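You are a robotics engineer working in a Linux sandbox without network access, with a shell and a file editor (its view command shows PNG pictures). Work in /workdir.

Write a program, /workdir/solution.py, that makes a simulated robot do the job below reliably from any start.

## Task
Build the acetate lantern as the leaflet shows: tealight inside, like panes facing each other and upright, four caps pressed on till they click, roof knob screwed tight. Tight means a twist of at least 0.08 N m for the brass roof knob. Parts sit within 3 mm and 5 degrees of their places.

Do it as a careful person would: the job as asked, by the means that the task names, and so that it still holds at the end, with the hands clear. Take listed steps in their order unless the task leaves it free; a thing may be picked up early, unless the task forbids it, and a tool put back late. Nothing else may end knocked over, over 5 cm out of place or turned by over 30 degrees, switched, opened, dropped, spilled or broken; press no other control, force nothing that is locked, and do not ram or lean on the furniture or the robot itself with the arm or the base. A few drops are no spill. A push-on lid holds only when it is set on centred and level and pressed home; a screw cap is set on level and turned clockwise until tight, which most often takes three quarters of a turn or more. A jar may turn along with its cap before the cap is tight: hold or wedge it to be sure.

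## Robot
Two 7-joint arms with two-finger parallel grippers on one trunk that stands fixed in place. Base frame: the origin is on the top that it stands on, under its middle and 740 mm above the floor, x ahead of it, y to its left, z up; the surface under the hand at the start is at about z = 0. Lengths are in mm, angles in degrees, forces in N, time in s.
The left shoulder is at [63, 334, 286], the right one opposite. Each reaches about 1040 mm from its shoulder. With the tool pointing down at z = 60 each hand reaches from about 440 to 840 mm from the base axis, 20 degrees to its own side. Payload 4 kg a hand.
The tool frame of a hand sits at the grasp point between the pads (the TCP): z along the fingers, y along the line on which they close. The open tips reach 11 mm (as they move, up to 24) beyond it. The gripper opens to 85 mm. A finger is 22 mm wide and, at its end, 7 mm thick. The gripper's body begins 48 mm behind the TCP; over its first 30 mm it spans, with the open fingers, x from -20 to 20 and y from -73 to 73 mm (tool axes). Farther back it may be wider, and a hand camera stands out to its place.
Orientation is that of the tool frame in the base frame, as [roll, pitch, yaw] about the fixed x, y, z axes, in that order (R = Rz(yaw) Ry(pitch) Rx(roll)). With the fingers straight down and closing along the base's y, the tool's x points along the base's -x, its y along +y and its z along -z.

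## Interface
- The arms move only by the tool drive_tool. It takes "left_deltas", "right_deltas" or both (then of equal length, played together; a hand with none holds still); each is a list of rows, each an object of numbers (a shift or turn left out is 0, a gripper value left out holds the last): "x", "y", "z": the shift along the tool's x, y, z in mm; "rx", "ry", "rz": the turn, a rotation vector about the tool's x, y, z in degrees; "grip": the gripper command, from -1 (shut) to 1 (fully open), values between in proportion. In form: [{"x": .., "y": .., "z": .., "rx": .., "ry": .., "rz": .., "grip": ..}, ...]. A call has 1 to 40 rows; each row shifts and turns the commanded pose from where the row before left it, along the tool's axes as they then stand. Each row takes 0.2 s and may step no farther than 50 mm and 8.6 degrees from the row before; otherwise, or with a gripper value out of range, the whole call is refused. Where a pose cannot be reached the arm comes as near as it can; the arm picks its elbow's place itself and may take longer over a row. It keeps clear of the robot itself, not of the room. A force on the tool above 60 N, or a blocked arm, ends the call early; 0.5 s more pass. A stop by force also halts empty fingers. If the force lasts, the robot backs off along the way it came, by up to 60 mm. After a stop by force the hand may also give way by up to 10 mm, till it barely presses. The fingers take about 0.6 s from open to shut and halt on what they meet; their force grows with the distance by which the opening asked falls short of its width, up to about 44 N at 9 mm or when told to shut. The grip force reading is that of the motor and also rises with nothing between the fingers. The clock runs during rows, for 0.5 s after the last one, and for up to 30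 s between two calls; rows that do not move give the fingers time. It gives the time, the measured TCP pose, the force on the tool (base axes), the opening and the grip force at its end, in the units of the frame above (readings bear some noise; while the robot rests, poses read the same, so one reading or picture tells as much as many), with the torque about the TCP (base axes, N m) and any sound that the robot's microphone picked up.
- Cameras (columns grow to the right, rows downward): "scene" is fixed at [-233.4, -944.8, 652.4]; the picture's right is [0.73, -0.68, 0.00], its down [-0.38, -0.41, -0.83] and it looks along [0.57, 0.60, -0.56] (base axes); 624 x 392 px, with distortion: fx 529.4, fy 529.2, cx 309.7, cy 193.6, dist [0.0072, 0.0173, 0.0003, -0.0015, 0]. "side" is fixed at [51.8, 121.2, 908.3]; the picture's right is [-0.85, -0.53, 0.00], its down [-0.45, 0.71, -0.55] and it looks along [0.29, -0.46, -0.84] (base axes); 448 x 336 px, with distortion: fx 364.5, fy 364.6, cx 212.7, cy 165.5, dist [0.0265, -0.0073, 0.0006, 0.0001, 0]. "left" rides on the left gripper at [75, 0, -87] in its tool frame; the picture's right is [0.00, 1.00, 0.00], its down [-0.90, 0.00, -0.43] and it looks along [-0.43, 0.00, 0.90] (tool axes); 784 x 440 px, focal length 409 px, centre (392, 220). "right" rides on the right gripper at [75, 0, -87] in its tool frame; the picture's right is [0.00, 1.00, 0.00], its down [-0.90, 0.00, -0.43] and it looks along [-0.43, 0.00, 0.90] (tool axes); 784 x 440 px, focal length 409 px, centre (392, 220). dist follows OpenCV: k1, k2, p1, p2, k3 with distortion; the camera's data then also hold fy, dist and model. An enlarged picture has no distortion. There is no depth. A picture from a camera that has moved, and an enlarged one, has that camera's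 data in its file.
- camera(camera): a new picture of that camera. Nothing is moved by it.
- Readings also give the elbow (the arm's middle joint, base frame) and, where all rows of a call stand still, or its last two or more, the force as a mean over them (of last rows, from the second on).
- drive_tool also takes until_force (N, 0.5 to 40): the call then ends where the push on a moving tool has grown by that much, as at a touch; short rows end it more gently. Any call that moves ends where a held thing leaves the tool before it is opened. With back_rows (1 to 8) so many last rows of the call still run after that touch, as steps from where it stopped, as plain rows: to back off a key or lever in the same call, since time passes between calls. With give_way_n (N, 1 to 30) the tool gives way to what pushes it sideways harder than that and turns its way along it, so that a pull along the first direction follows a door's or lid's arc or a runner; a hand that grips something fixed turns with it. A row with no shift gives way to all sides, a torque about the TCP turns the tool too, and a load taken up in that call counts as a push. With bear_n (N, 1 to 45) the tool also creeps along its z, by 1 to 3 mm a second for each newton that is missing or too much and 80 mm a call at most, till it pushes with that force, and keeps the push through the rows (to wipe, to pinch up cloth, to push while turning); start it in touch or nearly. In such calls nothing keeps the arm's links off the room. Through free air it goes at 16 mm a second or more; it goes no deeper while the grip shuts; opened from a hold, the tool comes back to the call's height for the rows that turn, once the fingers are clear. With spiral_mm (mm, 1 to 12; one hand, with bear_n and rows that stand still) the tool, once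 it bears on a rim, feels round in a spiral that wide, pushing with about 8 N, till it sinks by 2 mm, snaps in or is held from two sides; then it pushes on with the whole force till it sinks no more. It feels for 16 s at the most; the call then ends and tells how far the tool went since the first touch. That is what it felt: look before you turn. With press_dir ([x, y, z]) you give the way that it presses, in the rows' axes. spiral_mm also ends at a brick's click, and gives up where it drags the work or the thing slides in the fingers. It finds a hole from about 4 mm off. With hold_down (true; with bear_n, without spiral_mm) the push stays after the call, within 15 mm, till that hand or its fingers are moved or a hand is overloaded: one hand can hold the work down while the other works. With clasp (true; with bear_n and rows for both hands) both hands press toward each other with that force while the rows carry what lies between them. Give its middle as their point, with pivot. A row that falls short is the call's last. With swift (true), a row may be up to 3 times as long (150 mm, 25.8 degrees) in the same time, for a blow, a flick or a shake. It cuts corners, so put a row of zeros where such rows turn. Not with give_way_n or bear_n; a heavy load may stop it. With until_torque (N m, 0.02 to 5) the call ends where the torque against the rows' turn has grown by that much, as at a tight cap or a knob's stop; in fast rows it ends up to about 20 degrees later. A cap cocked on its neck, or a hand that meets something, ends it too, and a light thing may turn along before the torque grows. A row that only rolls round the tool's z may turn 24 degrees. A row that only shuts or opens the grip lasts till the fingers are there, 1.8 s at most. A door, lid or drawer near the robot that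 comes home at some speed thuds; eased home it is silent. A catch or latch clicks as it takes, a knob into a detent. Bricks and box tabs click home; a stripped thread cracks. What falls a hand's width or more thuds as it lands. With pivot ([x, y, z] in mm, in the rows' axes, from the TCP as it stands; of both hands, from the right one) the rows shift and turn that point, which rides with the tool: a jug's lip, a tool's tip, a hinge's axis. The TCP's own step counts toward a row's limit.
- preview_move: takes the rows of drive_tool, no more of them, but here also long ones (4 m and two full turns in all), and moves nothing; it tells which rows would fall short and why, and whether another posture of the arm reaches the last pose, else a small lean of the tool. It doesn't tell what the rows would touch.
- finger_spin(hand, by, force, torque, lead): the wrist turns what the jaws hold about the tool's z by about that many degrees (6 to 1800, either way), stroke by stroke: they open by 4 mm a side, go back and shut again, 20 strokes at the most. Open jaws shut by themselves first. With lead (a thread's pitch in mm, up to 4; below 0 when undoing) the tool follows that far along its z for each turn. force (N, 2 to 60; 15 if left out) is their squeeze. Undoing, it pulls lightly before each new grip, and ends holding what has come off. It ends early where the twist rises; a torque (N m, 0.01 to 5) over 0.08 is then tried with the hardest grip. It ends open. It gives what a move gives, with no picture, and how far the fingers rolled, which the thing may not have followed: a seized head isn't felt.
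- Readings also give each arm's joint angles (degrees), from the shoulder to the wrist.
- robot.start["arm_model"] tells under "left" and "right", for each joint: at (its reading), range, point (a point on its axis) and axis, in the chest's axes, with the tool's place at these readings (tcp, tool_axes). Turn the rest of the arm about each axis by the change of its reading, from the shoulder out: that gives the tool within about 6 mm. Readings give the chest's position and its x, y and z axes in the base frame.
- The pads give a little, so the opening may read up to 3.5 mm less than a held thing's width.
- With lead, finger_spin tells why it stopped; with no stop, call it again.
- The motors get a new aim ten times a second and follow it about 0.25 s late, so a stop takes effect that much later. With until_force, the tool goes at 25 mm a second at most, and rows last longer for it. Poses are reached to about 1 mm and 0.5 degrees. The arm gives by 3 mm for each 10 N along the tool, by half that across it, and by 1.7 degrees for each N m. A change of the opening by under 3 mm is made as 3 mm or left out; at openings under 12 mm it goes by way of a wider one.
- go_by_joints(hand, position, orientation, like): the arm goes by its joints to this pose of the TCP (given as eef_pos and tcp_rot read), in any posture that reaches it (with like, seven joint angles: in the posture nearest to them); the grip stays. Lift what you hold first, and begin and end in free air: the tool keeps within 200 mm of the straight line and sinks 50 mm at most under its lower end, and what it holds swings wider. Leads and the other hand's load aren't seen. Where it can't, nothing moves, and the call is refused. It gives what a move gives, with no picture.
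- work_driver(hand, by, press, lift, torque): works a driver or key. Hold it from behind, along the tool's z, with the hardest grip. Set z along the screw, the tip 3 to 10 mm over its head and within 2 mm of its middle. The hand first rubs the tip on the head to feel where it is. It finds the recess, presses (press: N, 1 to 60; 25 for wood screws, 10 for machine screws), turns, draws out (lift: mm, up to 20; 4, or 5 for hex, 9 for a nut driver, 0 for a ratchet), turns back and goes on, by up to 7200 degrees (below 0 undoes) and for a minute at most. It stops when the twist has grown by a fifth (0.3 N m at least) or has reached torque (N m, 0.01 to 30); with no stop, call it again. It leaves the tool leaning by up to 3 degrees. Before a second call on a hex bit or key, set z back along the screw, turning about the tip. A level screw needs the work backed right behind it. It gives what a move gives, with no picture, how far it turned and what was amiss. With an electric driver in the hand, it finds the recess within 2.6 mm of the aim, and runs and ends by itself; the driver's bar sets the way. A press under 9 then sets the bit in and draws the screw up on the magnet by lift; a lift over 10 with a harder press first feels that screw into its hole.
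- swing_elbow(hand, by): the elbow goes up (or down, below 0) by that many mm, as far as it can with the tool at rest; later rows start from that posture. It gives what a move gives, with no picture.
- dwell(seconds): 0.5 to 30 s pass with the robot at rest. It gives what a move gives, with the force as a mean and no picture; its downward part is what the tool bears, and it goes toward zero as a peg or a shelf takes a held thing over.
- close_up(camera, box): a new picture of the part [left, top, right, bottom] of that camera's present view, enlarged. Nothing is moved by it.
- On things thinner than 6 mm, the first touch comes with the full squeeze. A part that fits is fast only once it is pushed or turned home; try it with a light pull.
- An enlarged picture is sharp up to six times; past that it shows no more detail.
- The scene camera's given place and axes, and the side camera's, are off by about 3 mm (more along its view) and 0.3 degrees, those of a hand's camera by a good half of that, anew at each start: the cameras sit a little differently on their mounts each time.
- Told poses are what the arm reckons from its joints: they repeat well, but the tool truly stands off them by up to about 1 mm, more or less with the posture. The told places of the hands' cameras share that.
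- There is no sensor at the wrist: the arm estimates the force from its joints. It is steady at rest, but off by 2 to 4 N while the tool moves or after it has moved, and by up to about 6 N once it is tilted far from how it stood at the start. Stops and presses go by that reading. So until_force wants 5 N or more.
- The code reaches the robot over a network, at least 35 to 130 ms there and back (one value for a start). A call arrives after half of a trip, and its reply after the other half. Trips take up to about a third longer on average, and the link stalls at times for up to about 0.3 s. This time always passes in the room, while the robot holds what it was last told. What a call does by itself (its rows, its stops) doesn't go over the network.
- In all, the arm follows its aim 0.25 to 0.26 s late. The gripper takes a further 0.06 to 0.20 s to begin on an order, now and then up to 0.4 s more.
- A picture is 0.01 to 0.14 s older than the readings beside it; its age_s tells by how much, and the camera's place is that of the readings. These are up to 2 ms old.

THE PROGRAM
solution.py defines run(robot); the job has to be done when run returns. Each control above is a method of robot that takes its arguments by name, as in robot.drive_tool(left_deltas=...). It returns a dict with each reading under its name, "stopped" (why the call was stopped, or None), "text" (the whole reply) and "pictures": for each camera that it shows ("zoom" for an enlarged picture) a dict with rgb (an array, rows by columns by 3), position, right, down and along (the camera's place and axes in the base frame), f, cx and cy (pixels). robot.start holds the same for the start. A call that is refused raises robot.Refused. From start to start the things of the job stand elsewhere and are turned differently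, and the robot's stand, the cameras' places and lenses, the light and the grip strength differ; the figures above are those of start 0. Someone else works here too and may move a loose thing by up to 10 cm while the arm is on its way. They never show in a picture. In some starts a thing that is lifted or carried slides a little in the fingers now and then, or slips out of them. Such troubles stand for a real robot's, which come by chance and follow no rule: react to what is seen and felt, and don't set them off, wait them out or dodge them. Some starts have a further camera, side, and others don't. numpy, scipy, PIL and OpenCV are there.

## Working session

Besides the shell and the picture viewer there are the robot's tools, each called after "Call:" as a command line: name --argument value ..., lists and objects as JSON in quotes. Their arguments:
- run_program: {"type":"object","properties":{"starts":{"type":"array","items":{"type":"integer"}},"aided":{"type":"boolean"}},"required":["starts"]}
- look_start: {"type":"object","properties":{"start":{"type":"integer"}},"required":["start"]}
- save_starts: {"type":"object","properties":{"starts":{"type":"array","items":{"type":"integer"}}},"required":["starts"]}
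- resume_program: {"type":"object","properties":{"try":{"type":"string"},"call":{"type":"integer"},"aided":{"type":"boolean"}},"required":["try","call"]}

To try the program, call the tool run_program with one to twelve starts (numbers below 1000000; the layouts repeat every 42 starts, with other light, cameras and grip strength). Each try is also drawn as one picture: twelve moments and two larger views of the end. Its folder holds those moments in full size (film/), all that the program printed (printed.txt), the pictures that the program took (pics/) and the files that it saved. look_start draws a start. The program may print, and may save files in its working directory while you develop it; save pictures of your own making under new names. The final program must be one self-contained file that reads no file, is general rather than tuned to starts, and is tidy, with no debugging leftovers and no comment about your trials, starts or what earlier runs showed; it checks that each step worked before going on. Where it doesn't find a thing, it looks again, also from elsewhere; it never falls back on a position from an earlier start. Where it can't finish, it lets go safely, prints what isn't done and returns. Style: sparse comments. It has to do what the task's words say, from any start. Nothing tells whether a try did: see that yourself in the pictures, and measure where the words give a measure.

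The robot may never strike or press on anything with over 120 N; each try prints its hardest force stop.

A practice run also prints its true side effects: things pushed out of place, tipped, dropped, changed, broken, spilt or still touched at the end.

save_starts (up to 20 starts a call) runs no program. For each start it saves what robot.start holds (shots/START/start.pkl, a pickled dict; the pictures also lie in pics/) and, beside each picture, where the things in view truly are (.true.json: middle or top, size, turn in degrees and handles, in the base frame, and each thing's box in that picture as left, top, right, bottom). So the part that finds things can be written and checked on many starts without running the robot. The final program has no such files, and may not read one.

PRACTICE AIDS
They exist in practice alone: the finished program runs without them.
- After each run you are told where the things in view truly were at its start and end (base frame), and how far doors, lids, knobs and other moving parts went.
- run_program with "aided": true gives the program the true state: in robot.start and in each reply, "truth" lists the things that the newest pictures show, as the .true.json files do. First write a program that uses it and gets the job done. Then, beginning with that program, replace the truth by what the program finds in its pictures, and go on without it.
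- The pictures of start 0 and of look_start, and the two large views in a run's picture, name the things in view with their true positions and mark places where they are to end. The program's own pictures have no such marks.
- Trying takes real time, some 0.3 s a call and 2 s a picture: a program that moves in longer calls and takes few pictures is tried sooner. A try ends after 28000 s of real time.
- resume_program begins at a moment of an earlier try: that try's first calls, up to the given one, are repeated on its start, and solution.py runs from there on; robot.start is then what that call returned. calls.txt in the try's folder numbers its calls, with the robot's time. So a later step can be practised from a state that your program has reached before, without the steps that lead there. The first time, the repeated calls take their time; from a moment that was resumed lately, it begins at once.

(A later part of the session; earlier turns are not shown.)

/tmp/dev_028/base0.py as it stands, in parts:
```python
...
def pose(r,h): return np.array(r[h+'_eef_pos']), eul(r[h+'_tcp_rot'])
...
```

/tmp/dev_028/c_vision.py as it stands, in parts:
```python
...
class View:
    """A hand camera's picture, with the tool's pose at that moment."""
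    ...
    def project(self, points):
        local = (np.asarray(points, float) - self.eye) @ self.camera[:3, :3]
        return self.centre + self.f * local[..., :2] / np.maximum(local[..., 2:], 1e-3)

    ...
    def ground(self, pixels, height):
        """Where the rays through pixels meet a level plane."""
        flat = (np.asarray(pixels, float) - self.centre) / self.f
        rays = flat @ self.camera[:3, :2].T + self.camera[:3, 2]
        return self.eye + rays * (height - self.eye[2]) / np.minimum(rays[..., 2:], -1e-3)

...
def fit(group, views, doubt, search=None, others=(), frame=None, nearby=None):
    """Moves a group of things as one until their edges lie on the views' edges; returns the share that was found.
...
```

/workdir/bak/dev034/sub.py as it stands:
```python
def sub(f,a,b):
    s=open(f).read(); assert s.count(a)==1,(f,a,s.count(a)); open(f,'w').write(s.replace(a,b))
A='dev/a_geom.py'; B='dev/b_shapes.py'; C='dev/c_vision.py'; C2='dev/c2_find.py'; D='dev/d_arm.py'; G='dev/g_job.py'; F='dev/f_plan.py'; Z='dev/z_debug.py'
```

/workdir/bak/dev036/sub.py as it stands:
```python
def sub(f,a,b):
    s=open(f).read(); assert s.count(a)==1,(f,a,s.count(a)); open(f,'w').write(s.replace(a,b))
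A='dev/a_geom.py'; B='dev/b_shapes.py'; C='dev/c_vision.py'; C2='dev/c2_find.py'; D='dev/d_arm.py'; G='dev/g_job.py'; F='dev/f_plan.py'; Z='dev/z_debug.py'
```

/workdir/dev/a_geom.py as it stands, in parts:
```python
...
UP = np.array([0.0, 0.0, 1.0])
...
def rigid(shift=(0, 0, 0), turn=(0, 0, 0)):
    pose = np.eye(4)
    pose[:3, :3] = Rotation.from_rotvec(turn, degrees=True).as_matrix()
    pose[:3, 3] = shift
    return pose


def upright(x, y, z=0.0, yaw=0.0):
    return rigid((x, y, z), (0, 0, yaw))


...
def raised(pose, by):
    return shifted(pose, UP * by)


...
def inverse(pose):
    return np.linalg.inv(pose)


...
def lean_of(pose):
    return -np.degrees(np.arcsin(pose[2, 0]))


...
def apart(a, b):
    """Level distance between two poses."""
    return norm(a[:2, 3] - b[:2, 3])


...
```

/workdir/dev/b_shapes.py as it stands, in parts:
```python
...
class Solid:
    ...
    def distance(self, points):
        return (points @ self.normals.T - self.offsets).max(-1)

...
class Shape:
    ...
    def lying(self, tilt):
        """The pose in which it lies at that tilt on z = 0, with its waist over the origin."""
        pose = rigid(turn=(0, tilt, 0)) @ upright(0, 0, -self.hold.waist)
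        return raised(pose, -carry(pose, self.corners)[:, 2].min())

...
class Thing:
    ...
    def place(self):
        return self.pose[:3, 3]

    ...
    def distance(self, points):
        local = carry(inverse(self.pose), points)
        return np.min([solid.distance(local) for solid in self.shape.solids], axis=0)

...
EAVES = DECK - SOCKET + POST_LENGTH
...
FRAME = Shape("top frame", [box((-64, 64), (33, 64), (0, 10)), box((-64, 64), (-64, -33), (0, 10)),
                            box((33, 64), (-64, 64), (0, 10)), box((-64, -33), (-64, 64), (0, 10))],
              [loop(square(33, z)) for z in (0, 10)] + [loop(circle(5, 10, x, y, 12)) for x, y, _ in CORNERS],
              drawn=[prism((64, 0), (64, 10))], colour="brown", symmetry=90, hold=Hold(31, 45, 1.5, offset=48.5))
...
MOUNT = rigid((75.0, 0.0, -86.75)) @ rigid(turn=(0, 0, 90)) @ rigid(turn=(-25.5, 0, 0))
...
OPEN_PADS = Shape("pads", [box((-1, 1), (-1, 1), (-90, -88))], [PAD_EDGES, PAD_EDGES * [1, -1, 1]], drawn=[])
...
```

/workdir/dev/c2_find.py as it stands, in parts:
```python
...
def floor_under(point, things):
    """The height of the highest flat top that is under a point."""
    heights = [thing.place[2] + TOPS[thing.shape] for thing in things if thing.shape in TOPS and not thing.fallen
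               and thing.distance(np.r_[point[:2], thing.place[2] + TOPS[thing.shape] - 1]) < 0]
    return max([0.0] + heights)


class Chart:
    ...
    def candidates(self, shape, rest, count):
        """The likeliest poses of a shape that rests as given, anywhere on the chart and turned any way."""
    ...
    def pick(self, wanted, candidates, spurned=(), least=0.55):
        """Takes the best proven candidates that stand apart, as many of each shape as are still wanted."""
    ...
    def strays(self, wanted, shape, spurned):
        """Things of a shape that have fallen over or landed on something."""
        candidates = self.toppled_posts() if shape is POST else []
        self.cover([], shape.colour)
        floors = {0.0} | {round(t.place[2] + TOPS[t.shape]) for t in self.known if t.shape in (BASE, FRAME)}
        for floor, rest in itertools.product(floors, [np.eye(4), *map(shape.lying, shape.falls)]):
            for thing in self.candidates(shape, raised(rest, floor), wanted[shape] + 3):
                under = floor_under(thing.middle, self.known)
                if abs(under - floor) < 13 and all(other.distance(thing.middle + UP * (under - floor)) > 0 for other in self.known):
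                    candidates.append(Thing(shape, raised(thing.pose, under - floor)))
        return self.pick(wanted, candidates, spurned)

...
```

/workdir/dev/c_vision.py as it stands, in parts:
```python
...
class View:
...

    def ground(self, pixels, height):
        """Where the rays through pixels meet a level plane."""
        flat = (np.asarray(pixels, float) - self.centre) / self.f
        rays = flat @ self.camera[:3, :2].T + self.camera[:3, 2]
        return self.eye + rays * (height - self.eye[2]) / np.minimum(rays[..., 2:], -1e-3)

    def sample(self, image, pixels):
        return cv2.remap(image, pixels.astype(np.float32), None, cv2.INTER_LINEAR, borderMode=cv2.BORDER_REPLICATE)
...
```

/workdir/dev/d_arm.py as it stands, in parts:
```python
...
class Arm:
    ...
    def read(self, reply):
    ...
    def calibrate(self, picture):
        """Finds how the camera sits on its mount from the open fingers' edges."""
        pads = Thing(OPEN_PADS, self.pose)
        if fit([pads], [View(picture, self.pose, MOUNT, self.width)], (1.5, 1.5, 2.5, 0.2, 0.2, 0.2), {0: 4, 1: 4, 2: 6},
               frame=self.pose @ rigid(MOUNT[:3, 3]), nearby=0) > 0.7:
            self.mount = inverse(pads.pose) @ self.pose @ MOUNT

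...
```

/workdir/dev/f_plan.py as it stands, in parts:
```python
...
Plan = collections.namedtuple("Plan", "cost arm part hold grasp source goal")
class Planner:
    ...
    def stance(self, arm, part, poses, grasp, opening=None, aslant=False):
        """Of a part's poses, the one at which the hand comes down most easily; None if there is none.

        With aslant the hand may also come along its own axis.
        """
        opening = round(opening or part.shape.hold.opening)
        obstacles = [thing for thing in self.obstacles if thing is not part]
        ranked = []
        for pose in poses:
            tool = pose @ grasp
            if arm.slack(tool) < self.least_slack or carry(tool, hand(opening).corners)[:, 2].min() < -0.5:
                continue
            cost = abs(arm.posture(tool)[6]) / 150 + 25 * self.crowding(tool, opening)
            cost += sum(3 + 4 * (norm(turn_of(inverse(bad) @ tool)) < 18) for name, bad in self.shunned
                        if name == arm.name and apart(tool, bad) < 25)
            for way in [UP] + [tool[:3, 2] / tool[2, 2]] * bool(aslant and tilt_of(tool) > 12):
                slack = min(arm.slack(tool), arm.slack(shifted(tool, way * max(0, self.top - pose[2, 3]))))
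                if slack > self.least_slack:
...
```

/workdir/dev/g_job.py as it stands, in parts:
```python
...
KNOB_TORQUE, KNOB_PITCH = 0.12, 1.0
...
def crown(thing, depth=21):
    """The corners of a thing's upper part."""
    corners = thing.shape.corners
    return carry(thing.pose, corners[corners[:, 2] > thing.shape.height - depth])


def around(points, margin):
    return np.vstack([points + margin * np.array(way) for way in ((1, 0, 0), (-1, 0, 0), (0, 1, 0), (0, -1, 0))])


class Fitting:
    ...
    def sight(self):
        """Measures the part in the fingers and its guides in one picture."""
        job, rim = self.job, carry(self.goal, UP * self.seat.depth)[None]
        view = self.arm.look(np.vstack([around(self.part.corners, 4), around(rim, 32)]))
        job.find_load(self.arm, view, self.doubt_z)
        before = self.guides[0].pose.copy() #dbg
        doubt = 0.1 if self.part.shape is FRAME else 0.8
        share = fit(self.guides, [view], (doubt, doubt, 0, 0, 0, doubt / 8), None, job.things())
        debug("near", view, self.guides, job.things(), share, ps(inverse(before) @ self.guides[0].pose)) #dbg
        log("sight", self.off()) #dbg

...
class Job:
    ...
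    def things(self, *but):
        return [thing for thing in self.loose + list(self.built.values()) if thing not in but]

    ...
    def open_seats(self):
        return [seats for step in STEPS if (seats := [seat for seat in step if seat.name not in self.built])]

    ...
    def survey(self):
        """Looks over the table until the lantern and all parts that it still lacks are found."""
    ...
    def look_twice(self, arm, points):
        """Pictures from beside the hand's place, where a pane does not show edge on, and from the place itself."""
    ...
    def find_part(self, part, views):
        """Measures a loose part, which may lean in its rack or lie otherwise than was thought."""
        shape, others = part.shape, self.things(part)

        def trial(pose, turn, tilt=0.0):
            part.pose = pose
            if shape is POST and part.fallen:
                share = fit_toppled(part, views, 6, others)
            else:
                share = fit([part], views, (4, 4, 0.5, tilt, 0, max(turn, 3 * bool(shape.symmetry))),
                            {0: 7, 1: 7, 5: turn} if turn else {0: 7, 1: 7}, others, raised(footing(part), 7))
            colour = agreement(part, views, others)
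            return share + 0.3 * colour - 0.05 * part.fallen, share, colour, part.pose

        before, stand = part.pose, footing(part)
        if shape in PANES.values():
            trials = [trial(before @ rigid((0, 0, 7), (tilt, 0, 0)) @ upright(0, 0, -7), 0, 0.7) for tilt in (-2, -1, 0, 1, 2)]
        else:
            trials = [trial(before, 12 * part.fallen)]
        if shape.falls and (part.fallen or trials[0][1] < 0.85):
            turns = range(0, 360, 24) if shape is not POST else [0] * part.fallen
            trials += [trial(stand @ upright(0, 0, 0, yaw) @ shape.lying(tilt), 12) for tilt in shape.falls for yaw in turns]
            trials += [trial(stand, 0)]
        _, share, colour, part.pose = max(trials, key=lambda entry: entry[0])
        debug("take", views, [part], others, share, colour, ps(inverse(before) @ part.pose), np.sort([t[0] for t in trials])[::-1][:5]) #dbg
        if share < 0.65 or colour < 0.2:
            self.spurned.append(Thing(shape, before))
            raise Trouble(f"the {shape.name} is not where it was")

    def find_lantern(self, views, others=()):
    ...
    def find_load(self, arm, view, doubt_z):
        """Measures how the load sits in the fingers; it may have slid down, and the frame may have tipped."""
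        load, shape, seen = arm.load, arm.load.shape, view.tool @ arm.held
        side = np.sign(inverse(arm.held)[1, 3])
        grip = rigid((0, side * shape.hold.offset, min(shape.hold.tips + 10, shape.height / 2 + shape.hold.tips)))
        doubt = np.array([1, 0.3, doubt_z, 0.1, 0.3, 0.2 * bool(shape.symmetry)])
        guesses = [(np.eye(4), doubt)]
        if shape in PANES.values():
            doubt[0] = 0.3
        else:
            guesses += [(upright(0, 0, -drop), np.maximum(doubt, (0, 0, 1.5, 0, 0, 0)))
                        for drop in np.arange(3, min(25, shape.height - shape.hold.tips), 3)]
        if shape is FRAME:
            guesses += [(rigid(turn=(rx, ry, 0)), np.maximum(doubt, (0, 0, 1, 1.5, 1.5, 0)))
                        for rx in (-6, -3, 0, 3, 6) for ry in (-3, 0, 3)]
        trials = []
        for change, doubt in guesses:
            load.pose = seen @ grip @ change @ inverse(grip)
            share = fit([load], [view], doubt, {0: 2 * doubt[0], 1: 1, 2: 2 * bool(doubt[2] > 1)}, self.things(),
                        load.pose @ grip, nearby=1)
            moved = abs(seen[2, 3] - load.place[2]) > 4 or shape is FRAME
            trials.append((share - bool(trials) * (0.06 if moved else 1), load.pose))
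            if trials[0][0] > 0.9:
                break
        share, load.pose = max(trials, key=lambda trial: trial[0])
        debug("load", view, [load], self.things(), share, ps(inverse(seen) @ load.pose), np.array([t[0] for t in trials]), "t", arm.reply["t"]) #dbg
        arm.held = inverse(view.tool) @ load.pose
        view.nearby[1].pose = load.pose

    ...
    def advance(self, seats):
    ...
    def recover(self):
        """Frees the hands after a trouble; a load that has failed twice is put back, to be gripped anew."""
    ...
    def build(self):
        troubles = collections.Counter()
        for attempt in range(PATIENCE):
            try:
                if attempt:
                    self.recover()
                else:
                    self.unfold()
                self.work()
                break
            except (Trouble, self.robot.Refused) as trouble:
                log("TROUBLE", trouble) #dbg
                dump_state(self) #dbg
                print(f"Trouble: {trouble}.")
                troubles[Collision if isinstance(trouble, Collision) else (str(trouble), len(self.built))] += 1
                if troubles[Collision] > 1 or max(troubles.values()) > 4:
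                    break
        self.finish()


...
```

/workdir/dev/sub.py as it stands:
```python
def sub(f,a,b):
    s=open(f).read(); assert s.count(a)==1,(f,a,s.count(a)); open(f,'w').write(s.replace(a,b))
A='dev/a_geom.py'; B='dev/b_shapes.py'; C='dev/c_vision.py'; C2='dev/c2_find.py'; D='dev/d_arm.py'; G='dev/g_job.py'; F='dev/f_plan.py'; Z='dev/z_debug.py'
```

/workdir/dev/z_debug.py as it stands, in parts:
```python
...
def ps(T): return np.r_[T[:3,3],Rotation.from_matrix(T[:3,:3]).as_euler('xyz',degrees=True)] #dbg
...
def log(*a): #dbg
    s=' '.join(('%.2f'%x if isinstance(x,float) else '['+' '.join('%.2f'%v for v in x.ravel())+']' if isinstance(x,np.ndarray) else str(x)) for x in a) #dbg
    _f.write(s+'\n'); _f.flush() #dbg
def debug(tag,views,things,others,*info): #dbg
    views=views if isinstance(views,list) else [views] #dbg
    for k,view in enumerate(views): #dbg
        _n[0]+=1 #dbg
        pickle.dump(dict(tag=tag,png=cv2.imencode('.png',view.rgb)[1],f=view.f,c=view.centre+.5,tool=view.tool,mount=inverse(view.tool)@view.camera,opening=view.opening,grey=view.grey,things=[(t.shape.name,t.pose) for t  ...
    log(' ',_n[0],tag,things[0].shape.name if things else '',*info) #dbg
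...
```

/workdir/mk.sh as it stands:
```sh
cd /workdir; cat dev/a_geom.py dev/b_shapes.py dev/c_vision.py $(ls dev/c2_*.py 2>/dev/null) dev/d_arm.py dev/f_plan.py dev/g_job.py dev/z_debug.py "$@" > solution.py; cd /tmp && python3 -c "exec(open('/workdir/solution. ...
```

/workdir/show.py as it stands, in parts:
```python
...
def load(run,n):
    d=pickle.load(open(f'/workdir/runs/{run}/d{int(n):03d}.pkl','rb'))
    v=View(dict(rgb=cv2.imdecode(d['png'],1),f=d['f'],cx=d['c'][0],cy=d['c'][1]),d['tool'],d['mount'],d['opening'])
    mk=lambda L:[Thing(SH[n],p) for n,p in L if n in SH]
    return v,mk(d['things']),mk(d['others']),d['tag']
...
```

View /tmp/m.png

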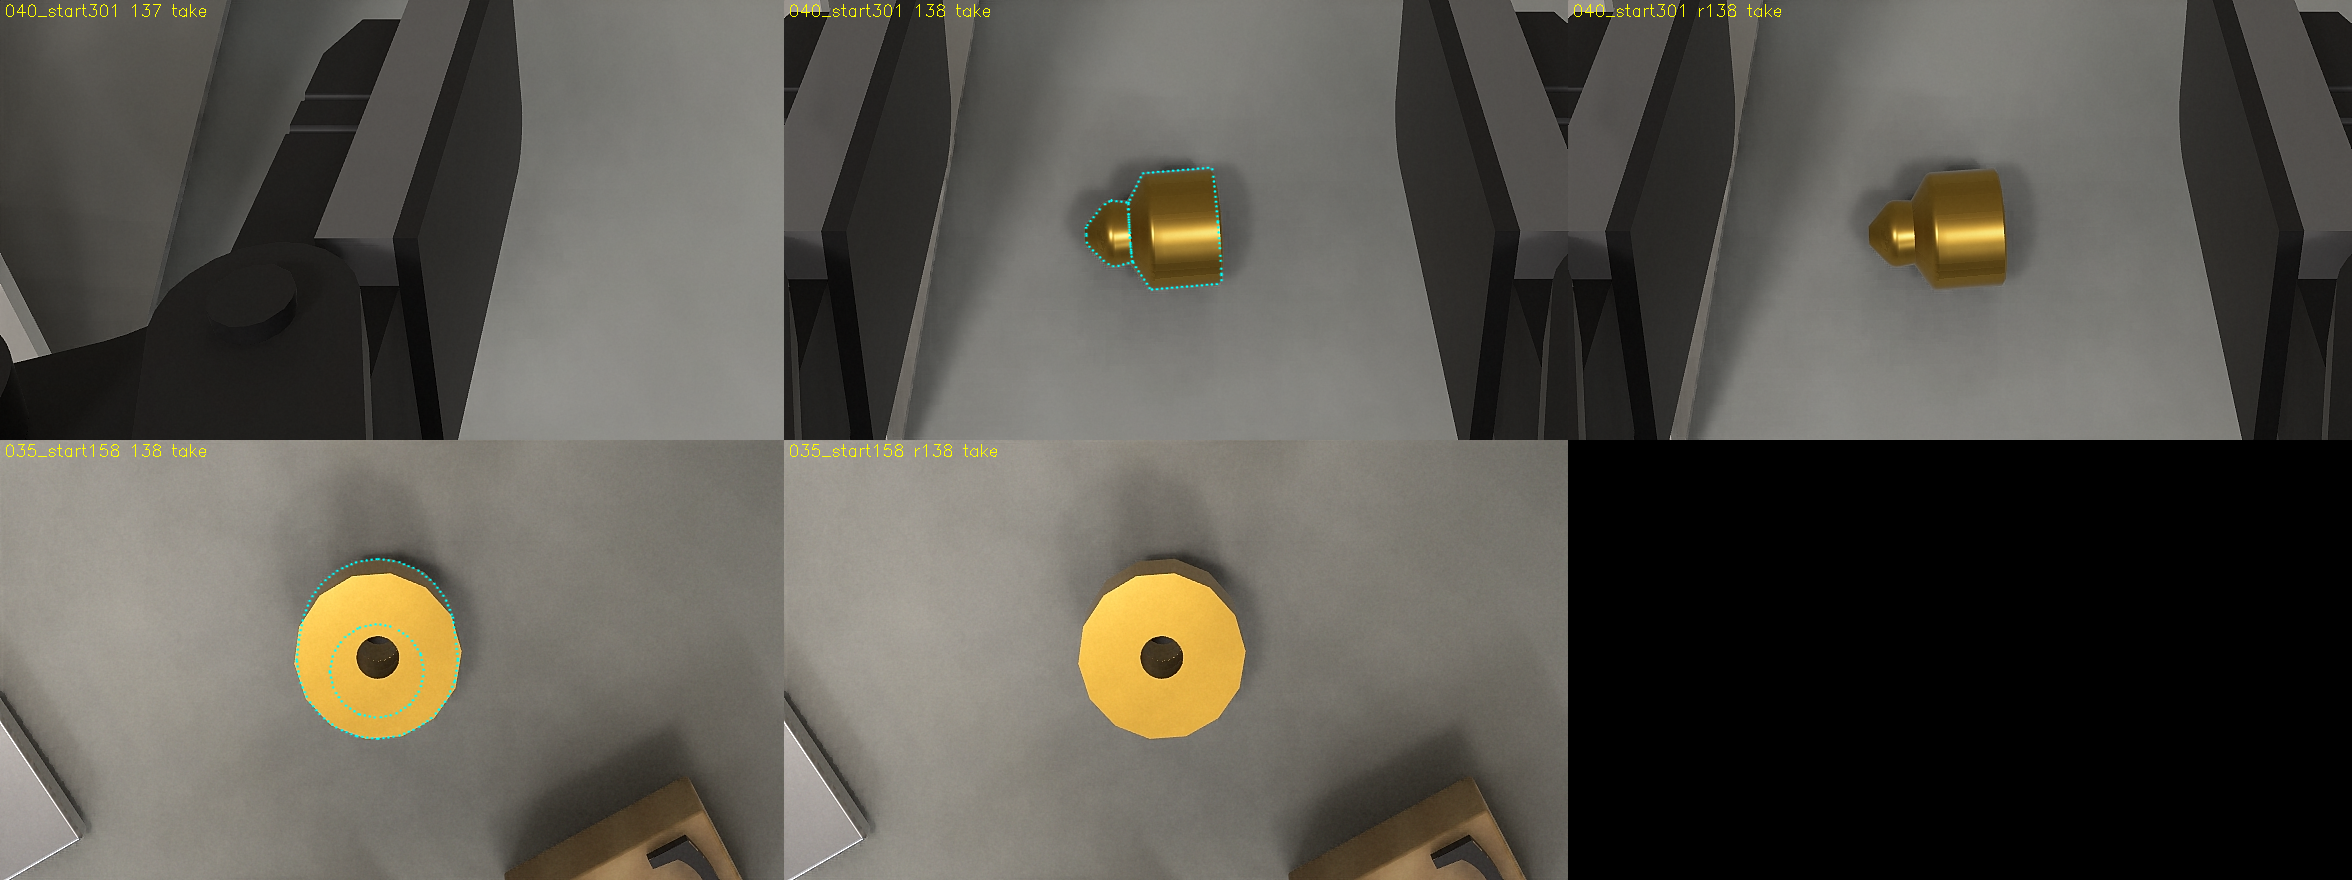

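```bash
cd /workdir; cp -r dev bak/dev040; python3 - <<'E'
exec(open('dev/sub.py').read())
sub(A,"np.arcsin(pose[2, 0]))","np.arcsin(np.clip(pose[2, 0], -1, 1)))")
sub(G,"""            moved = abs(seen[2, 3] - load.place[2]) > 4 or shape is FRAME
            trials.append((share - bool(trials) * (0.06 if moved else 1), load.pose))
""","""            # a part slides straight down: a guess that also needs a shift only follows the camera's ray
            handicap = 0.06 + 0.04 * apart(seen, load.pose) if abs(seen[2, 3] - load.place[2]) > 4 else 1
            trials.append((share - bool(trials) * (0.06 if shape is FRAME else handicap), load.pose))
""")
sub(G,"""        if share < 0.65 or colour < 0.2:
""","""        askew = part.place[2] > EAVES and colour > 0.7      # on the lantern it may hang on a pin at any tilt
        if share < (0.4 if askew else 0.65) or colour < 0.2:
""")
sub(G,"except (Trouble, self.robot.Refused) as trouble:","except (Trouble, ValueError, self.robot.Refused) as trouble:")
E
sh mk.sh; cat callat.sh; sh callat.sh 040_start303 "== cap"; cat resume.txt; ls runs/040_start303/j*; awk '$0 ~ /t=69[0-9]|69[0-9]\.[0-9]/' runs/040_start303/calls.txt | head; tail -3 runs/040_start303/calls.txt
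```

```text
# usage: callat.sh run pattern  -> the call numbers at which the states before matching lines were saved
grep -v cand runs/$1/log.txt | awk -v p="$2" '/^state/{t=$2} $0~p{print t, $0}' | cut -c1-60 | while read t rest; do echo "$(awk -v t=$t '($2-t)^2<0.003{n=$1} END{print n}' runs/$1/calls.txt) t=$t $rest"; done
342 t=522.30 == cap 2 left 8 7.90 [0.00 0.00 1.00] t 522.30
454 t=713.80 == cap left -75 12.30 [0.00 0.00 1.00] t 695.40
524 t=868.20 == cap left -75 15.20 [0.00 0.00 1.00] t 850.60
593 t=1020.90 == cap left -75 15.00 [0.00 0.00 1.00] t 1002.60
661 t=1170.20 == cap left -75 15.60 [0.00 0.00 1.00] t 1153.70
730 t=1322.70 == cap left -20 65.00 [0.00 0.00 1.00] t 1304.30
031_start16
def home(self):
    arm=self.arm
    if self.height>self.seat.play: return False
    arm.ease(); part=arm.load; arm.load=None; goal=self.goal
    arm.grip(29); arm.move(raised(arm.aim,30)); arm.grip(0)
    lean=lean_of(arm.aim); yaw=yaw_of(arm.aim)
    def tool(h): return tool_pose(goal[:3,3]+UP*(17+h),yaw,lean)@rigid((0,0,-finger_tip(0)))
    arm.move(tool(10)); arm.correct(tool(10))
    log('touch',arm.feel(tool(-4),6,1.3), ps(inverse(tool(0))@arm.pose),arm.force, 'aim',ps(inverse(tool(0))@arm.aim))
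    base=arm.aim
    for k in range(1,12):
        arm.drive([raised(base,-1.5*k)]*2)
        log(k,ps(inverse(tool(0))@arm.pose),arm.force,arm.clicked)
        if arm.force[2]>32: break
    arm.move(raised(base,20)); debug('after',arm.look(around(part.corners,20)),[],[])
    raise SystemExit
Fitting.is_home=home
try: job.advance(job.open_seats()[0])
except SystemExit: pass
runs/040_start303/j00050.6.pkl
runs/040_start303/j00119.8.pkl
runs/040_start303/j00166.7.pkl
runs/040_start303/j00212.9.pkl
runs/040_start303/j00246.9.pkl
runs/040_start303/j00282.1.pkl
runs/040_start303/j00334.6.pkl
runs/040_start303/j00375.7.pkl
runs/040_start303/j00420.7.pkl
runs/040_start303/j00471.5.pkl
runs/040_start303/j00522.3.pkl
runs/040_start303/j00595.1.pkl
runs/040_start303/j00713.8.pkl
runs/040_start303/j00756.8.pkl
runs/040_start303/j00868.2.pkl
runs/040_start303/j00914.5.pkl
runs/040_start303/j01020.9.pkl
runs/040_start303/j01063.9.pkl
runs/040_start303/j01170.2.pkl
runs/040_start303/j01213.9.pkl
runs/040_start303/j01322.7.pkl
runs/040_start303/j01366.2.pkl
441 694.3 s drive_tool
442 695.4 s swing_elbow
443 698.9 s drive_tool
744 1373.0 s dwell
745 1375.5 s drive_tool
746 1376.6 s swing_elbow
```

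```bash
cd /workdir; cat > resume.txt <<'E'
040_start303
for attempt in range(4):
    try:
        if attempt: job.recover(); job.survey()
        while len(job.built)<12: job.advance(job.open_seats()[0])
        break
    except Trouble as t: log('TROUBLE',t)
E
```

```text
(no output)
```

Call:
resume_program --try "040_start303" --call 454

```text
start 303: the program ran to its end; ended at 1205 s after 261 calls; force stops 0; side effects: none; picture: runs/041_start303/film.png
truly, at the start (base frame, mm): lantern base middle [296.0, -5.0, 17.0], turned -92.0 degrees; lantern post middle [229.0, 198.0, 72.0], turned -119.0 degrees; lantern post middle [270.0, 176.0, 72.0], turned -119.0 degrees; lantern post middle [310.0, 154.0, 72.0], turned -119.0 degrees; lantern post middle [350.0, 132.0, 72.0], turned -119.0 degrees; battery tealight middle [156.0, -7.0, 18.0], turned 171.0 degrees; green lantern pane middle [305.0, -149.0, 55.0], turned -92.0 degrees; green lantern pane middle [209.0, -145.0, 55.0], turned -92.0 degrees; red lantern pane middle [257.0, -147.0, 55.0], turned -92.0 degrees; red lantern pane middle [353.0, -151.0, 55.0], turned -92.0 degrees; lantern top frame middle [453.0, -3.0, 5.0], turned -96.0 degrees; copper lantern roof middle [437.0, 320.0, 31.0], turned 40.0 degrees; gold post cap middle [55.0, -204.0, 9.0], turned -11.0 degrees; gold post cap middle [154.0, -182.0, 9.0], turned -101.0 degrees; gold post cap middle [404.0, -172.0, 9.0], turned 121.0 degrees; gold post cap middle [497.0, -237.0, 9.0], turned 86.0 degrees
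truly, at the end (base frame, mm): lantern base middle [296.0, -5.0, 17.0], turned -92.0 degrees; lantern post middle [342.0, -54.0, 80.0], turned 178.0 degrees; lantern post middle [346.0, 42.0, 80.0], turned -92.0 degrees; lantern post middle [250.0, 45.0, 80.0], turned 178.0 degrees; lantern post middle [246.0, -51.0, 80.0], turned 178.0 degrees; battery tealight middle [296.0, -4.0, 44.0], turned 179.0 degrees; green lantern pane middle [248.0, -4.0, 76.0], turned -92.0 degrees; green lantern pane middle [344.0, -6.0, 76.0], turned -92.0 degrees; red lantern pane middle [298.0, 43.0, 76.0], turned -2.0 degrees; red lantern pane middle [295.0, -53.0, 76.0], turned -2.0 degrees; lantern top frame middle [296.0, -5.0, 133.0], turned -92.0 degrees; copper lantern roof middle [437.0, 320.0, 31.0], turned 40.0 degrees; gold post cap middle [311.0, 77.0, 9.0], turned 77.0 degrees; gold post cap middle [154.0, -182.0, 9.0], turned -101.0 degrees; gold post cap middle [404.0, -172.0, 9.0], turned 121.0 degrees; gold post cap middle [250.0, 45.0, 147.0], turned 111.0 degrees
```

```bash
cd /workdir; grep -v "   cand" runs/041_start303/log.txt | cut -c1-180
```

```text
resume /workdir/runs/040_start303/j00713.8.pkl 713.80
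state 713.80
== cap left -75 12.30 [0.00 0.00 1.00] t 695.40
  2 take cap 0.64 0.87 [-0.80 -2.72 0.96 -28.19 -0.00 0.00] [0.85 0.76 0.73 0.72 0.70]
state 732.20
== cap left -75 11.50 [0.00 0.00 1.00] t 732.20
  4 take cap 0.54 0.84 [0.44 -5.02 2.42 -45.50 0.00 -0.00] [0.74 0.74 0.68 0.64 0.63]
state 747.60
== cap left -75 12.50 [0.00 0.00 1.00] t 747.60
  6 take cap 0.53 0.81 [6.04 -1.73 5.37 0.00 -90.00 0.00] [0.77 0.63 0.63 0.61 0.61]
state 762.60
== cap 1 right 0 6.70 [0.00 0.00 1.00] t 722.70
MISS left [-1.71 -2.41 -0.90 -0.20 0.10 -0.20] [-18.20 7.40 33.90 82.30 -4.40 91.40 5.60]
  7 take cap 0.95 0.92 [0.20 -0.14 -1.00 0.00 0.00 -0.00] [1.23]
grip 0.00 err [-0.04 -0.24 0.37 -0.20 0.10 0.20] [-1.90 -1.90 0.80] t 792.20
TROUBLE the fingers missed the cap
   lantern [295.64 -4.91 -0.02 -0.00 -0.00 87.99] 0.89
   lantern [295.65 -4.91 -0.02 -0.00 -0.00 87.99] 0.90
   lantern [197.40 -0.12 -0.02 -0.00 -0.00 86.79] 0.30
   lantern [308.20 91.75 -0.02 -0.00 -0.00 88.44] 0.36
STOCK missing [('cap', 1)] []
   lantern [295.71 -5.02 -0.02 -0.00 -0.00 87.97] 0.89
   lantern [295.72 -5.02 -0.02 -0.00 -0.00 87.97] 0.89
   lantern [198.70 -1.39 -0.02 -0.00 -0.00 87.94] 0.31
STOCK missing [] []
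state 892.10
== cap 2 left 0 7.40 [0.00 0.00 1.00] t 877.40
  8 take cap 0.63 0.82 [-1.51 0.72 -0.04 -0.00 0.00 0.00] [0.88 0.88 0.84 0.81 0.81]
grip 19.40 err [-0.16 -0.50 -0.15 0.40 -0.30 -0.30] [0.60 0.50 -0.30] t 938.00
TROUBLE the fingers missed the cap
   lantern [295.58 -4.89 -0.02 -0.00 -0.00 88.09] 0.87
   lantern [295.58 -4.90 -0.02 -0.00 -0.00 88.11] 0.88
   lantern [197.50 -0.04 -0.02 -0.00 -0.00 86.61] 0.30
   lantern [300.06 91.73 -0.02 -0.00 -0.00 87.02] 0.40
STOCK missing [('cap', 1)] []
   lantern [295.55 -5.02 -0.02 -0.00 -0.00 88.06] 0.88
   lantern [295.55 -5.02 -0.02 -0.00 -0.00 88.07] 0.88
   lantern [299.85 91.72 -0.02 -0.00 -0.00 87.32] 0.42
STOCK missing [] []
state 1030.40
== cap 1 right 0 7.90 [0.00 0.00 1.00] t 1030.40
  9 take cap 0.81 0.80 [-3.23 1.40 -0.00 0.00 -0.00 0.00] [1.05 1.05 0.78 0.78 0.72]
grip 17.10 err [0.08 -0.16 -0.55 0.00 0.00 0.50] [-1.60 -3.40 1.00] t 1075.60
  10 lantern base 0.70 [-0.56 1.21 -0.51 -0.00 -0.00 0.15]
  11 guide post 0.91 [1.02 -0.09 0.00 0.02 -0.24 0.58]
lower 16.60 False [0.11 0.33 16.11 -0.10 -0.10 0.02] [-1.40 -4.00 1.10]
  12 load cap 0.32 [-2.24 0.18 0.12 0.00 0.01 0.00] [0.32 0.17 0.19 0.16 0.15] t 1086.40
  13 near post 0.90 [-0.05 -0.09 -0.00 -0.00 0.00 -0.03]
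sight [-2.03 0.64 16.53 -0.10 -0.09 0.05]
lower 10.60 False [0.32 0.38 10.33 -0.10 -0.09 0.05] [-1.90 -3.00 0.30]
lower 2.60 False [-0.47 0.50 2.83 -0.10 -0.09 0.05] [-2.10 -2.30 2.60]
lower -6 True [0.91 -0.04 -1.77 -0.10 -0.09 0.05] [-1.30 -2.10 2.70]
press False [4.66 -0.10 -3.19 -0.20 -0.49 0.05] [-1.90 -2.30 2.50]
HEARD heard: thud t 1095.00
MISS right [3.16 -0.48 0.00 -0.20 0.69 -0.05] [45.40 21.60 -24.90 96.50 10.20 63.40 -4.40]
  15 lantern base 0.64 [0.95 0.44 0.30 0.00 0.00 -0.52]
  17 check cap 0.10 0.13 [-1.71 2.52 1.37] [0.10 0.05 0.08]
TROUBLE the cap is not fast in its place
  18 lantern base 0.63 [0.31 -0.40 0.09 -0.00 0.00 0.45]
  19 guide post 0.85 [-1.61 -0.30 0.01 -0.21 0.20 -0.08]
  21 lantern base 0.65 [0.29 0.08 -0.43 -0.00 0.00 0.17]
  23 check cap 0.10 0.07 [-1.11 1.89 6.86] [0.09 0.10 0.10]
   lantern [295.25 -4.47 -0.57 -0.00 -0.00 88.07] 0.91
   lantern [295.26 -4.47 -0.57 -0.00 -0.00 88.08] 0.91
   lantern [197.82 0.38 -0.57 -0.00 -0.00 86.75] 0.31
   lantern [299.93 93.01 -0.57 -0.00 -0.00 87.47] 0.39
STOCK missing [] []
state 1147.70
== cap 1 right 8 5.80 [0.00 0.00 1.00] t 1147.70
  24 take cap 0.92 0.94 [-0.24 0.98 -1.45 -0.00 0.00 -0.00] [1.20]
grip 16.70 err [0.11 0.25 -0.26 0.30 0.10 -0.00] [-0.90 -1.90 1.80] t 1184.80
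  25 lantern base 0.76 [-0.17 0.97 -0.06 -0.00 0.00 0.02]
  26 guide post 0.92 [-0.13 0.03 0.00 0.01 0.06 -0.07]
lower 16.60 False [0.31 0.76 16.83 -0.10 0.00 -0.17] [-1.80 -1.30 0.40]
  27 load cap 0.72 [-0.58 0.07 -0.29 -0.00 0.09 -0.00] [0.72 -0.14 0.23 0.18 0.28] t 1195.50
  28 near post 0.99 [0.12 0.10 -0.00 -0.00 0.00 -0.01]
sight [-0.62 0.85 17.05 0.10 0.39 0.31]
lower 10.60 False [-0.14 0.72 10.85 0.10 0.39 0.21] [-1.40 -3.30 0.80]
lower 2.60 False [0.67 0.46 3.23 0.29 -0.31 0.29] [-2.10 -4.30 0.20]
lower -6 True [1.38 0.31 1.03 0.29 -0.31 0.29] [-1.90 -4.10 2.10]
HEARD heard: snap t 1202.70
press True [4.14 0.48 -3.48 -0.00 -0.91 0.33] [-1.50 -3.70 2.80]
```

```bash
cd /workdir; cat > mkfinal.sh <<'E'
cd /workdir; cat dev/a_geom.py dev/b_shapes.py dev/c_vision.py dev/c2_find.py dev/d_arm.py dev/f_plan.py dev/g_job.py | grep -v '#dbg' | cat -s - | python3 -c "
import sys,re
s=sys.stdin.read()
s=re.sub(r'\n\n(?=(def |class |@|# -----))',r'\n\n\n',s)
s=re.sub(r'(# -{20,}[^\n]*)\n\n\n',r'\1\n\n',s)
open('final.py','w').write(s)"
cd /tmp && python3 -c "exec(open('/workdir/final.py').read())"; cd /workdir; wc -l final.py; awk 'length>120{print FILENAME":"NR": "length}' final.py
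E
sh mkfinal.sh; python3 -m pyflakes final.py; python3 -m pycodestyle --version; grep -n "log(\|debug(\|dump_\|proof\|\.force\b" final.py
```

```text
1821 final.py
final.py:261: 121
final.py:533: 121
final.py:708: 132
final.py:728: 121
final.py:781: 121
final.py:1045: 124
final.py:1140: 122
final.py:1295: 122
final.py:1500: 127
final.py:1505: 125
final.py:1528: 138
final.py:1562: 126
final.py:1567: 133
504:    level = np.log(np.vstack([view.smooth[::4, ::4].reshape(-1, 3) for view in views]) + 4)
513:    level = np.log(view.smooth + 4) - view.grey
python3.13: No module named pyflakes
python3.13: No module named pycodestyle
```

```bash
cd /workdir; for n in 261 533 708 728 781 1045 1140 1295 1500 1505 1528 1562 1567; do sed -n "${n}p" final.py; done; python3 - <<'E'
import ast,re,collections
src=open('/workdir/final.py').read()
t=ast.parse(src)
words=collections.Counter(re.findall(r'[A-Za-z_]\w*',src))
for n in ast.walk(t):
    if isinstance(n,(ast.FunctionDef,ast.ClassDef)) and words[n.name]<2: print('unused def',n.name)
    if isinstance(n,ast.Attribute) and isinstance(n.ctx,ast.Store) and words[n.attr]<2: print('unused attr',n.attr)
    if isinstance(n,ast.FunctionDef):
        st=collections.Counter(x.id for x in ast.walk(n) if isinstance(x,ast.Name) and isinstance(x.ctx,ast.Store))
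        ld={x.id for x in ast.walk(n) if isinstance(x,ast.Name) and isinstance(x.ctx,ast.Load)}
        for k in st:
            if k not in ld and k!='_': print('unused local',n.name,k)
        for a in n.args.args:
            if a.arg not in ld and a.arg!='self': print('unused arg',n.name,a.arg)
for n in t.body:
    if isinstance(n,ast.Assign):
        for x in ast.walk(n.targets[0]):
            if isinstance(x,ast.Name) and words[x.id]<2: print('unused global',x.id)
E
```

```text
PANE_BARS = [((-42.25, 42.25), zs) for zs in ((0, 11), (90, 101))] + [((31.3 * s, 42.25 * s), (0, 101)) for s in (-1, 1)]
                cv2.fillConvexPoly(mask, cv2.convexHull(np.round(view.project(points) * 8).astype(np.int32)), 1, shift=3)
                if abs(under - floor) < 13 and all(other.distance(thing.middle + UP * (under - floor)) > 0 for other in self.known):
        found = self.pick(wanted, [Thing(shape, rack.pose @ slot) for shape in shapes for slot in slots], spurned, least)
        if fit([pads], [View(picture, self.pose, MOUNT, self.width)], (1.5, 1.5, 2.5, 0.2, 0.2, 0.2), {0: 4, 1: 4, 2: 6},
                    free = min(free, 4 + clearance(Thing(part.shape, lifted), [t for t in obstacles if not t.shape.colour]))
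                    cost = abs(lean) / 8 + abs(shift) / 20 + source.cost + target.cost + max(0, tilt - 20) / 2 + tilt / 10
            reply = arm.read(arm.robot.finger_spin(hand=arm.name, by=1800, force=20, torque=KNOB_TORQUE, lead=KNOB_PITCH))
            trials = [trial(before @ rigid((0, 0, 7), (tilt, 0, 0)) @ upright(0, 0, -7), 0, 0.7) for tilt in (-2, -1, 0, 1, 2)]
            trials += [trial(stand @ upright(0, 0, 0, yaw) @ shape.lying(tilt), 12) for tilt in shape.falls for yaw in turns]
                share = fit([guide], [view], (0.6, 0.6, 0, 0.2, 0.2, 1), None, self.things(), raised(guide.pose, guide.shape.height - 15))
        views = self.look_twice(arm, around(np.vstack([part.corners, *(crown(self.built[name]) for name in seat.guides)]), 8))
            share = fit([part], views, (1.5, 1.5, 1.5, 0.05, 0.05, 2 * bool(part.shape.symmetry)), {0: 2, 1: 2, 2: 2}, self.things())
unused def ground
unused local sight share
unused local find_guides share
```

```bash
cd /workdir; grep -n "\.ground(" dev/*.py | head -3; python3 - <<'E'
exec(open('dev/sub.py').read())
sub(B,"""PANE_BARS = [((-42.25, 42.25), zs) for zs in ((0, 11), (90, 101))] + [((31.3 * s, 42.25 * s), (0, 101)) for s in (-1, 1)]
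""","""PANE_BARS = [((-42.25, 42.25), (0, 11)), ((-42.25, 42.25), (90, 101)),
             ((-42.25, -31.3), (0, 101)), ((31.3, 42.25), (0, 101))]
""")
sub(C2,"""                cv2.fillConvexPoly(mask, cv2.convexHull(np.round(view.project(points) * 8).astype(np.int32)), 1, shift=3)
""","""                hull = cv2.convexHull(np.round(view.project(points) * 8).astype(np.int32))
                cv2.fillConvexPoly(mask, hull, 1, shift=3)
""")
sub(C2,"""                under = floor_under(thing.middle, self.known)
                if abs(under - floor) < 13 and all(other.distance(thing.middle + UP * (under - floor)) > 0 for other in self.known):
                    candidates.append(Thing(shape, raised(thing.pose, under - floor)))
""","""                step = floor_under(thing.middle, self.known) - floor
                thing.pose = raised(thing.pose, step)
                if abs(step) < 13 and all(other.distance(thing.middle) > 0 for other in self.known):
                    candidates.append(thing)
""")
sub(C2,"""        found = self.pick(wanted, [Thing(shape, rack.pose @ slot) for shape in shapes for slot in slots], spurned, least)
""","""        candidates = [Thing(shape, rack.pose @ slot) for shape in shapes for slot in slots]
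        found = self.pick(wanted, candidates, spurned, least)
""")
sub(D,"""        pads = Thing(OPEN_PADS, self.pose)
        if fit([pads], [View(picture, self.pose, MOUNT, self.width)], (1.5, 1.5, 2.5, 0.2, 0.2, 0.2), {0: 4, 1: 4, 2: 6},
""","""        pads, view = Thing(OPEN_PADS, self.pose), View(picture, self.pose, MOUNT, self.width)
        if fit([pads], [view], (1.5, 1.5, 2.5, 0.2, 0.2, 0.2), {0: 4, 1: 4, 2: 6},
""")
sub(F,"""        obstacles = [thing for thing in self.obstacles if thing is not part]
        ranked = []
""","""        obstacles = [thing for thing in self.obstacles if thing is not part]
        fixtures = [thing for thing in obstacles if not thing.shape.colour]
        ranked = []
""")
sub(F,"[t for t in obstacles if not t.shape.colour]))","fixtures))")
sub(F,"""                    cost = abs(lean) / 8 + abs(shift) / 20 + source.cost + target.cost + max(0, tilt - 20) / 2 + tilt / 10
                    plans.append(Plan(cost, arm, part, hold, grasp, source, None))
""","""                    effort = abs(lean) / 8 + abs(shift) / 20 + max(0, tilt - 20) / 2 + tilt / 10
                    plans.append(Plan(effort + source.cost + target.cost, arm, part, hold, grasp, source, None))
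""")
sub(G,"""            reply = arm.read(arm.robot.finger_spin(hand=arm.name, by=1800, force=20, torque=KNOB_TORQUE, lead=KNOB_PITCH))
            arm.aim = arm.pose
""","""            reply = arm.robot.finger_spin(hand=arm.name, by=1800, force=20, torque=KNOB_TORQUE, lead=KNOB_PITCH)
            arm.read(reply)
            arm.aim = arm.pose
""")
sub(G,"""            trials = [trial(before @ rigid((0, 0, 7), (tilt, 0, 0)) @ upright(0, 0, -7), 0, 0.7) for tilt in (-2, -1, 0, 1, 2)]
""","""            trials = [trial(before @ rigid((0, 0, 7), (tilt, 0, 0)) @ upright(0, 0, -7), 0, 0.7)
                      for tilt in (-2, -1, 0, 1, 2)]
""")
sub(G,"""            trials += [trial(stand @ upright(0, 0, 0, yaw) @ shape.lying(tilt), 12) for tilt in shape.falls for yaw in turns]
""","""            trials += [trial(stand @ upright(0, 0, 0, yaw) @ shape.lying(tilt), 12)
                       for tilt in shape.falls for yaw in turns]
""")
sub(G,"""                share = fit([guide], [view], (0.6, 0.6, 0, 0.2, 0.2, 1), None, self.things(), raised(guide.pose, guide.shape.height - 15))
                debug("guide", view, [guide], self.things(), share, ps(inverse(before) @ guide.pose)) #dbg
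""","""                head = raised(guide.pose, guide.shape.height - 15)
                fit([guide], [view], (0.6, 0.6, 0, 0.2, 0.2, 1), None, self.things(), head)
                debug("guide", view, [guide], self.things(), ps(inverse(before) @ guide.pose)) #dbg
""")
sub(G,"""        share = fit(self.guides, [view], (doubt, doubt, 0, 0, 0, doubt / 8), None, job.things())
        debug("near", view, self.guides, job.things(), share, ps(inverse(before) @ self.guides[0].pose)) #dbg
""","""        fit(self.guides, [view], (doubt, doubt, 0, 0, 0, doubt / 8), None, job.things())
        debug("near", view, self.guides, job.things(), ps(inverse(before) @ self.guides[0].pose)) #dbg
""")
sub(G,"""        views = self.look_twice(arm, around(np.vstack([part.corners, *(crown(self.built[name]) for name in seat.guides)]), 8))
        self.find_lantern(views, [part])
        trials = []
""","""        points = np.vstack([part.corners, *(crown(self.built[name]) for name in seat.guides)])
        views = self.look_twice(arm, around(points, 8))
        self.find_lantern(views, [part])
        trials, doubt = [], (1.5, 1.5, 1.5, 0.05, 0.05, 2 * bool(part.shape.symmetry))
""")
sub(G,"fit([part], views, (1.5, 1.5, 1.5, 0.05, 0.05, 2 * bool(part.shape.symmetry)), {0: 2","fit([part], views, doubt, {0: 2")
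sub(C,'''    def ground(self, pixels, height):
        """Where the rays through pixels meet a level plane."""
        flat = (np.asarray(pixels, float) - self.centre) / self.f
        rays = flat @ self.camera[:3, :2].T + self.camera[:3, 2]
        return self.eye + rays * (height - self.eye[2]) / np.minimum(rays[..., 2:], -1e-3)

''','')
E
sh mk.sh; sh mkfinal.sh
```

```text
1825 final.py
```

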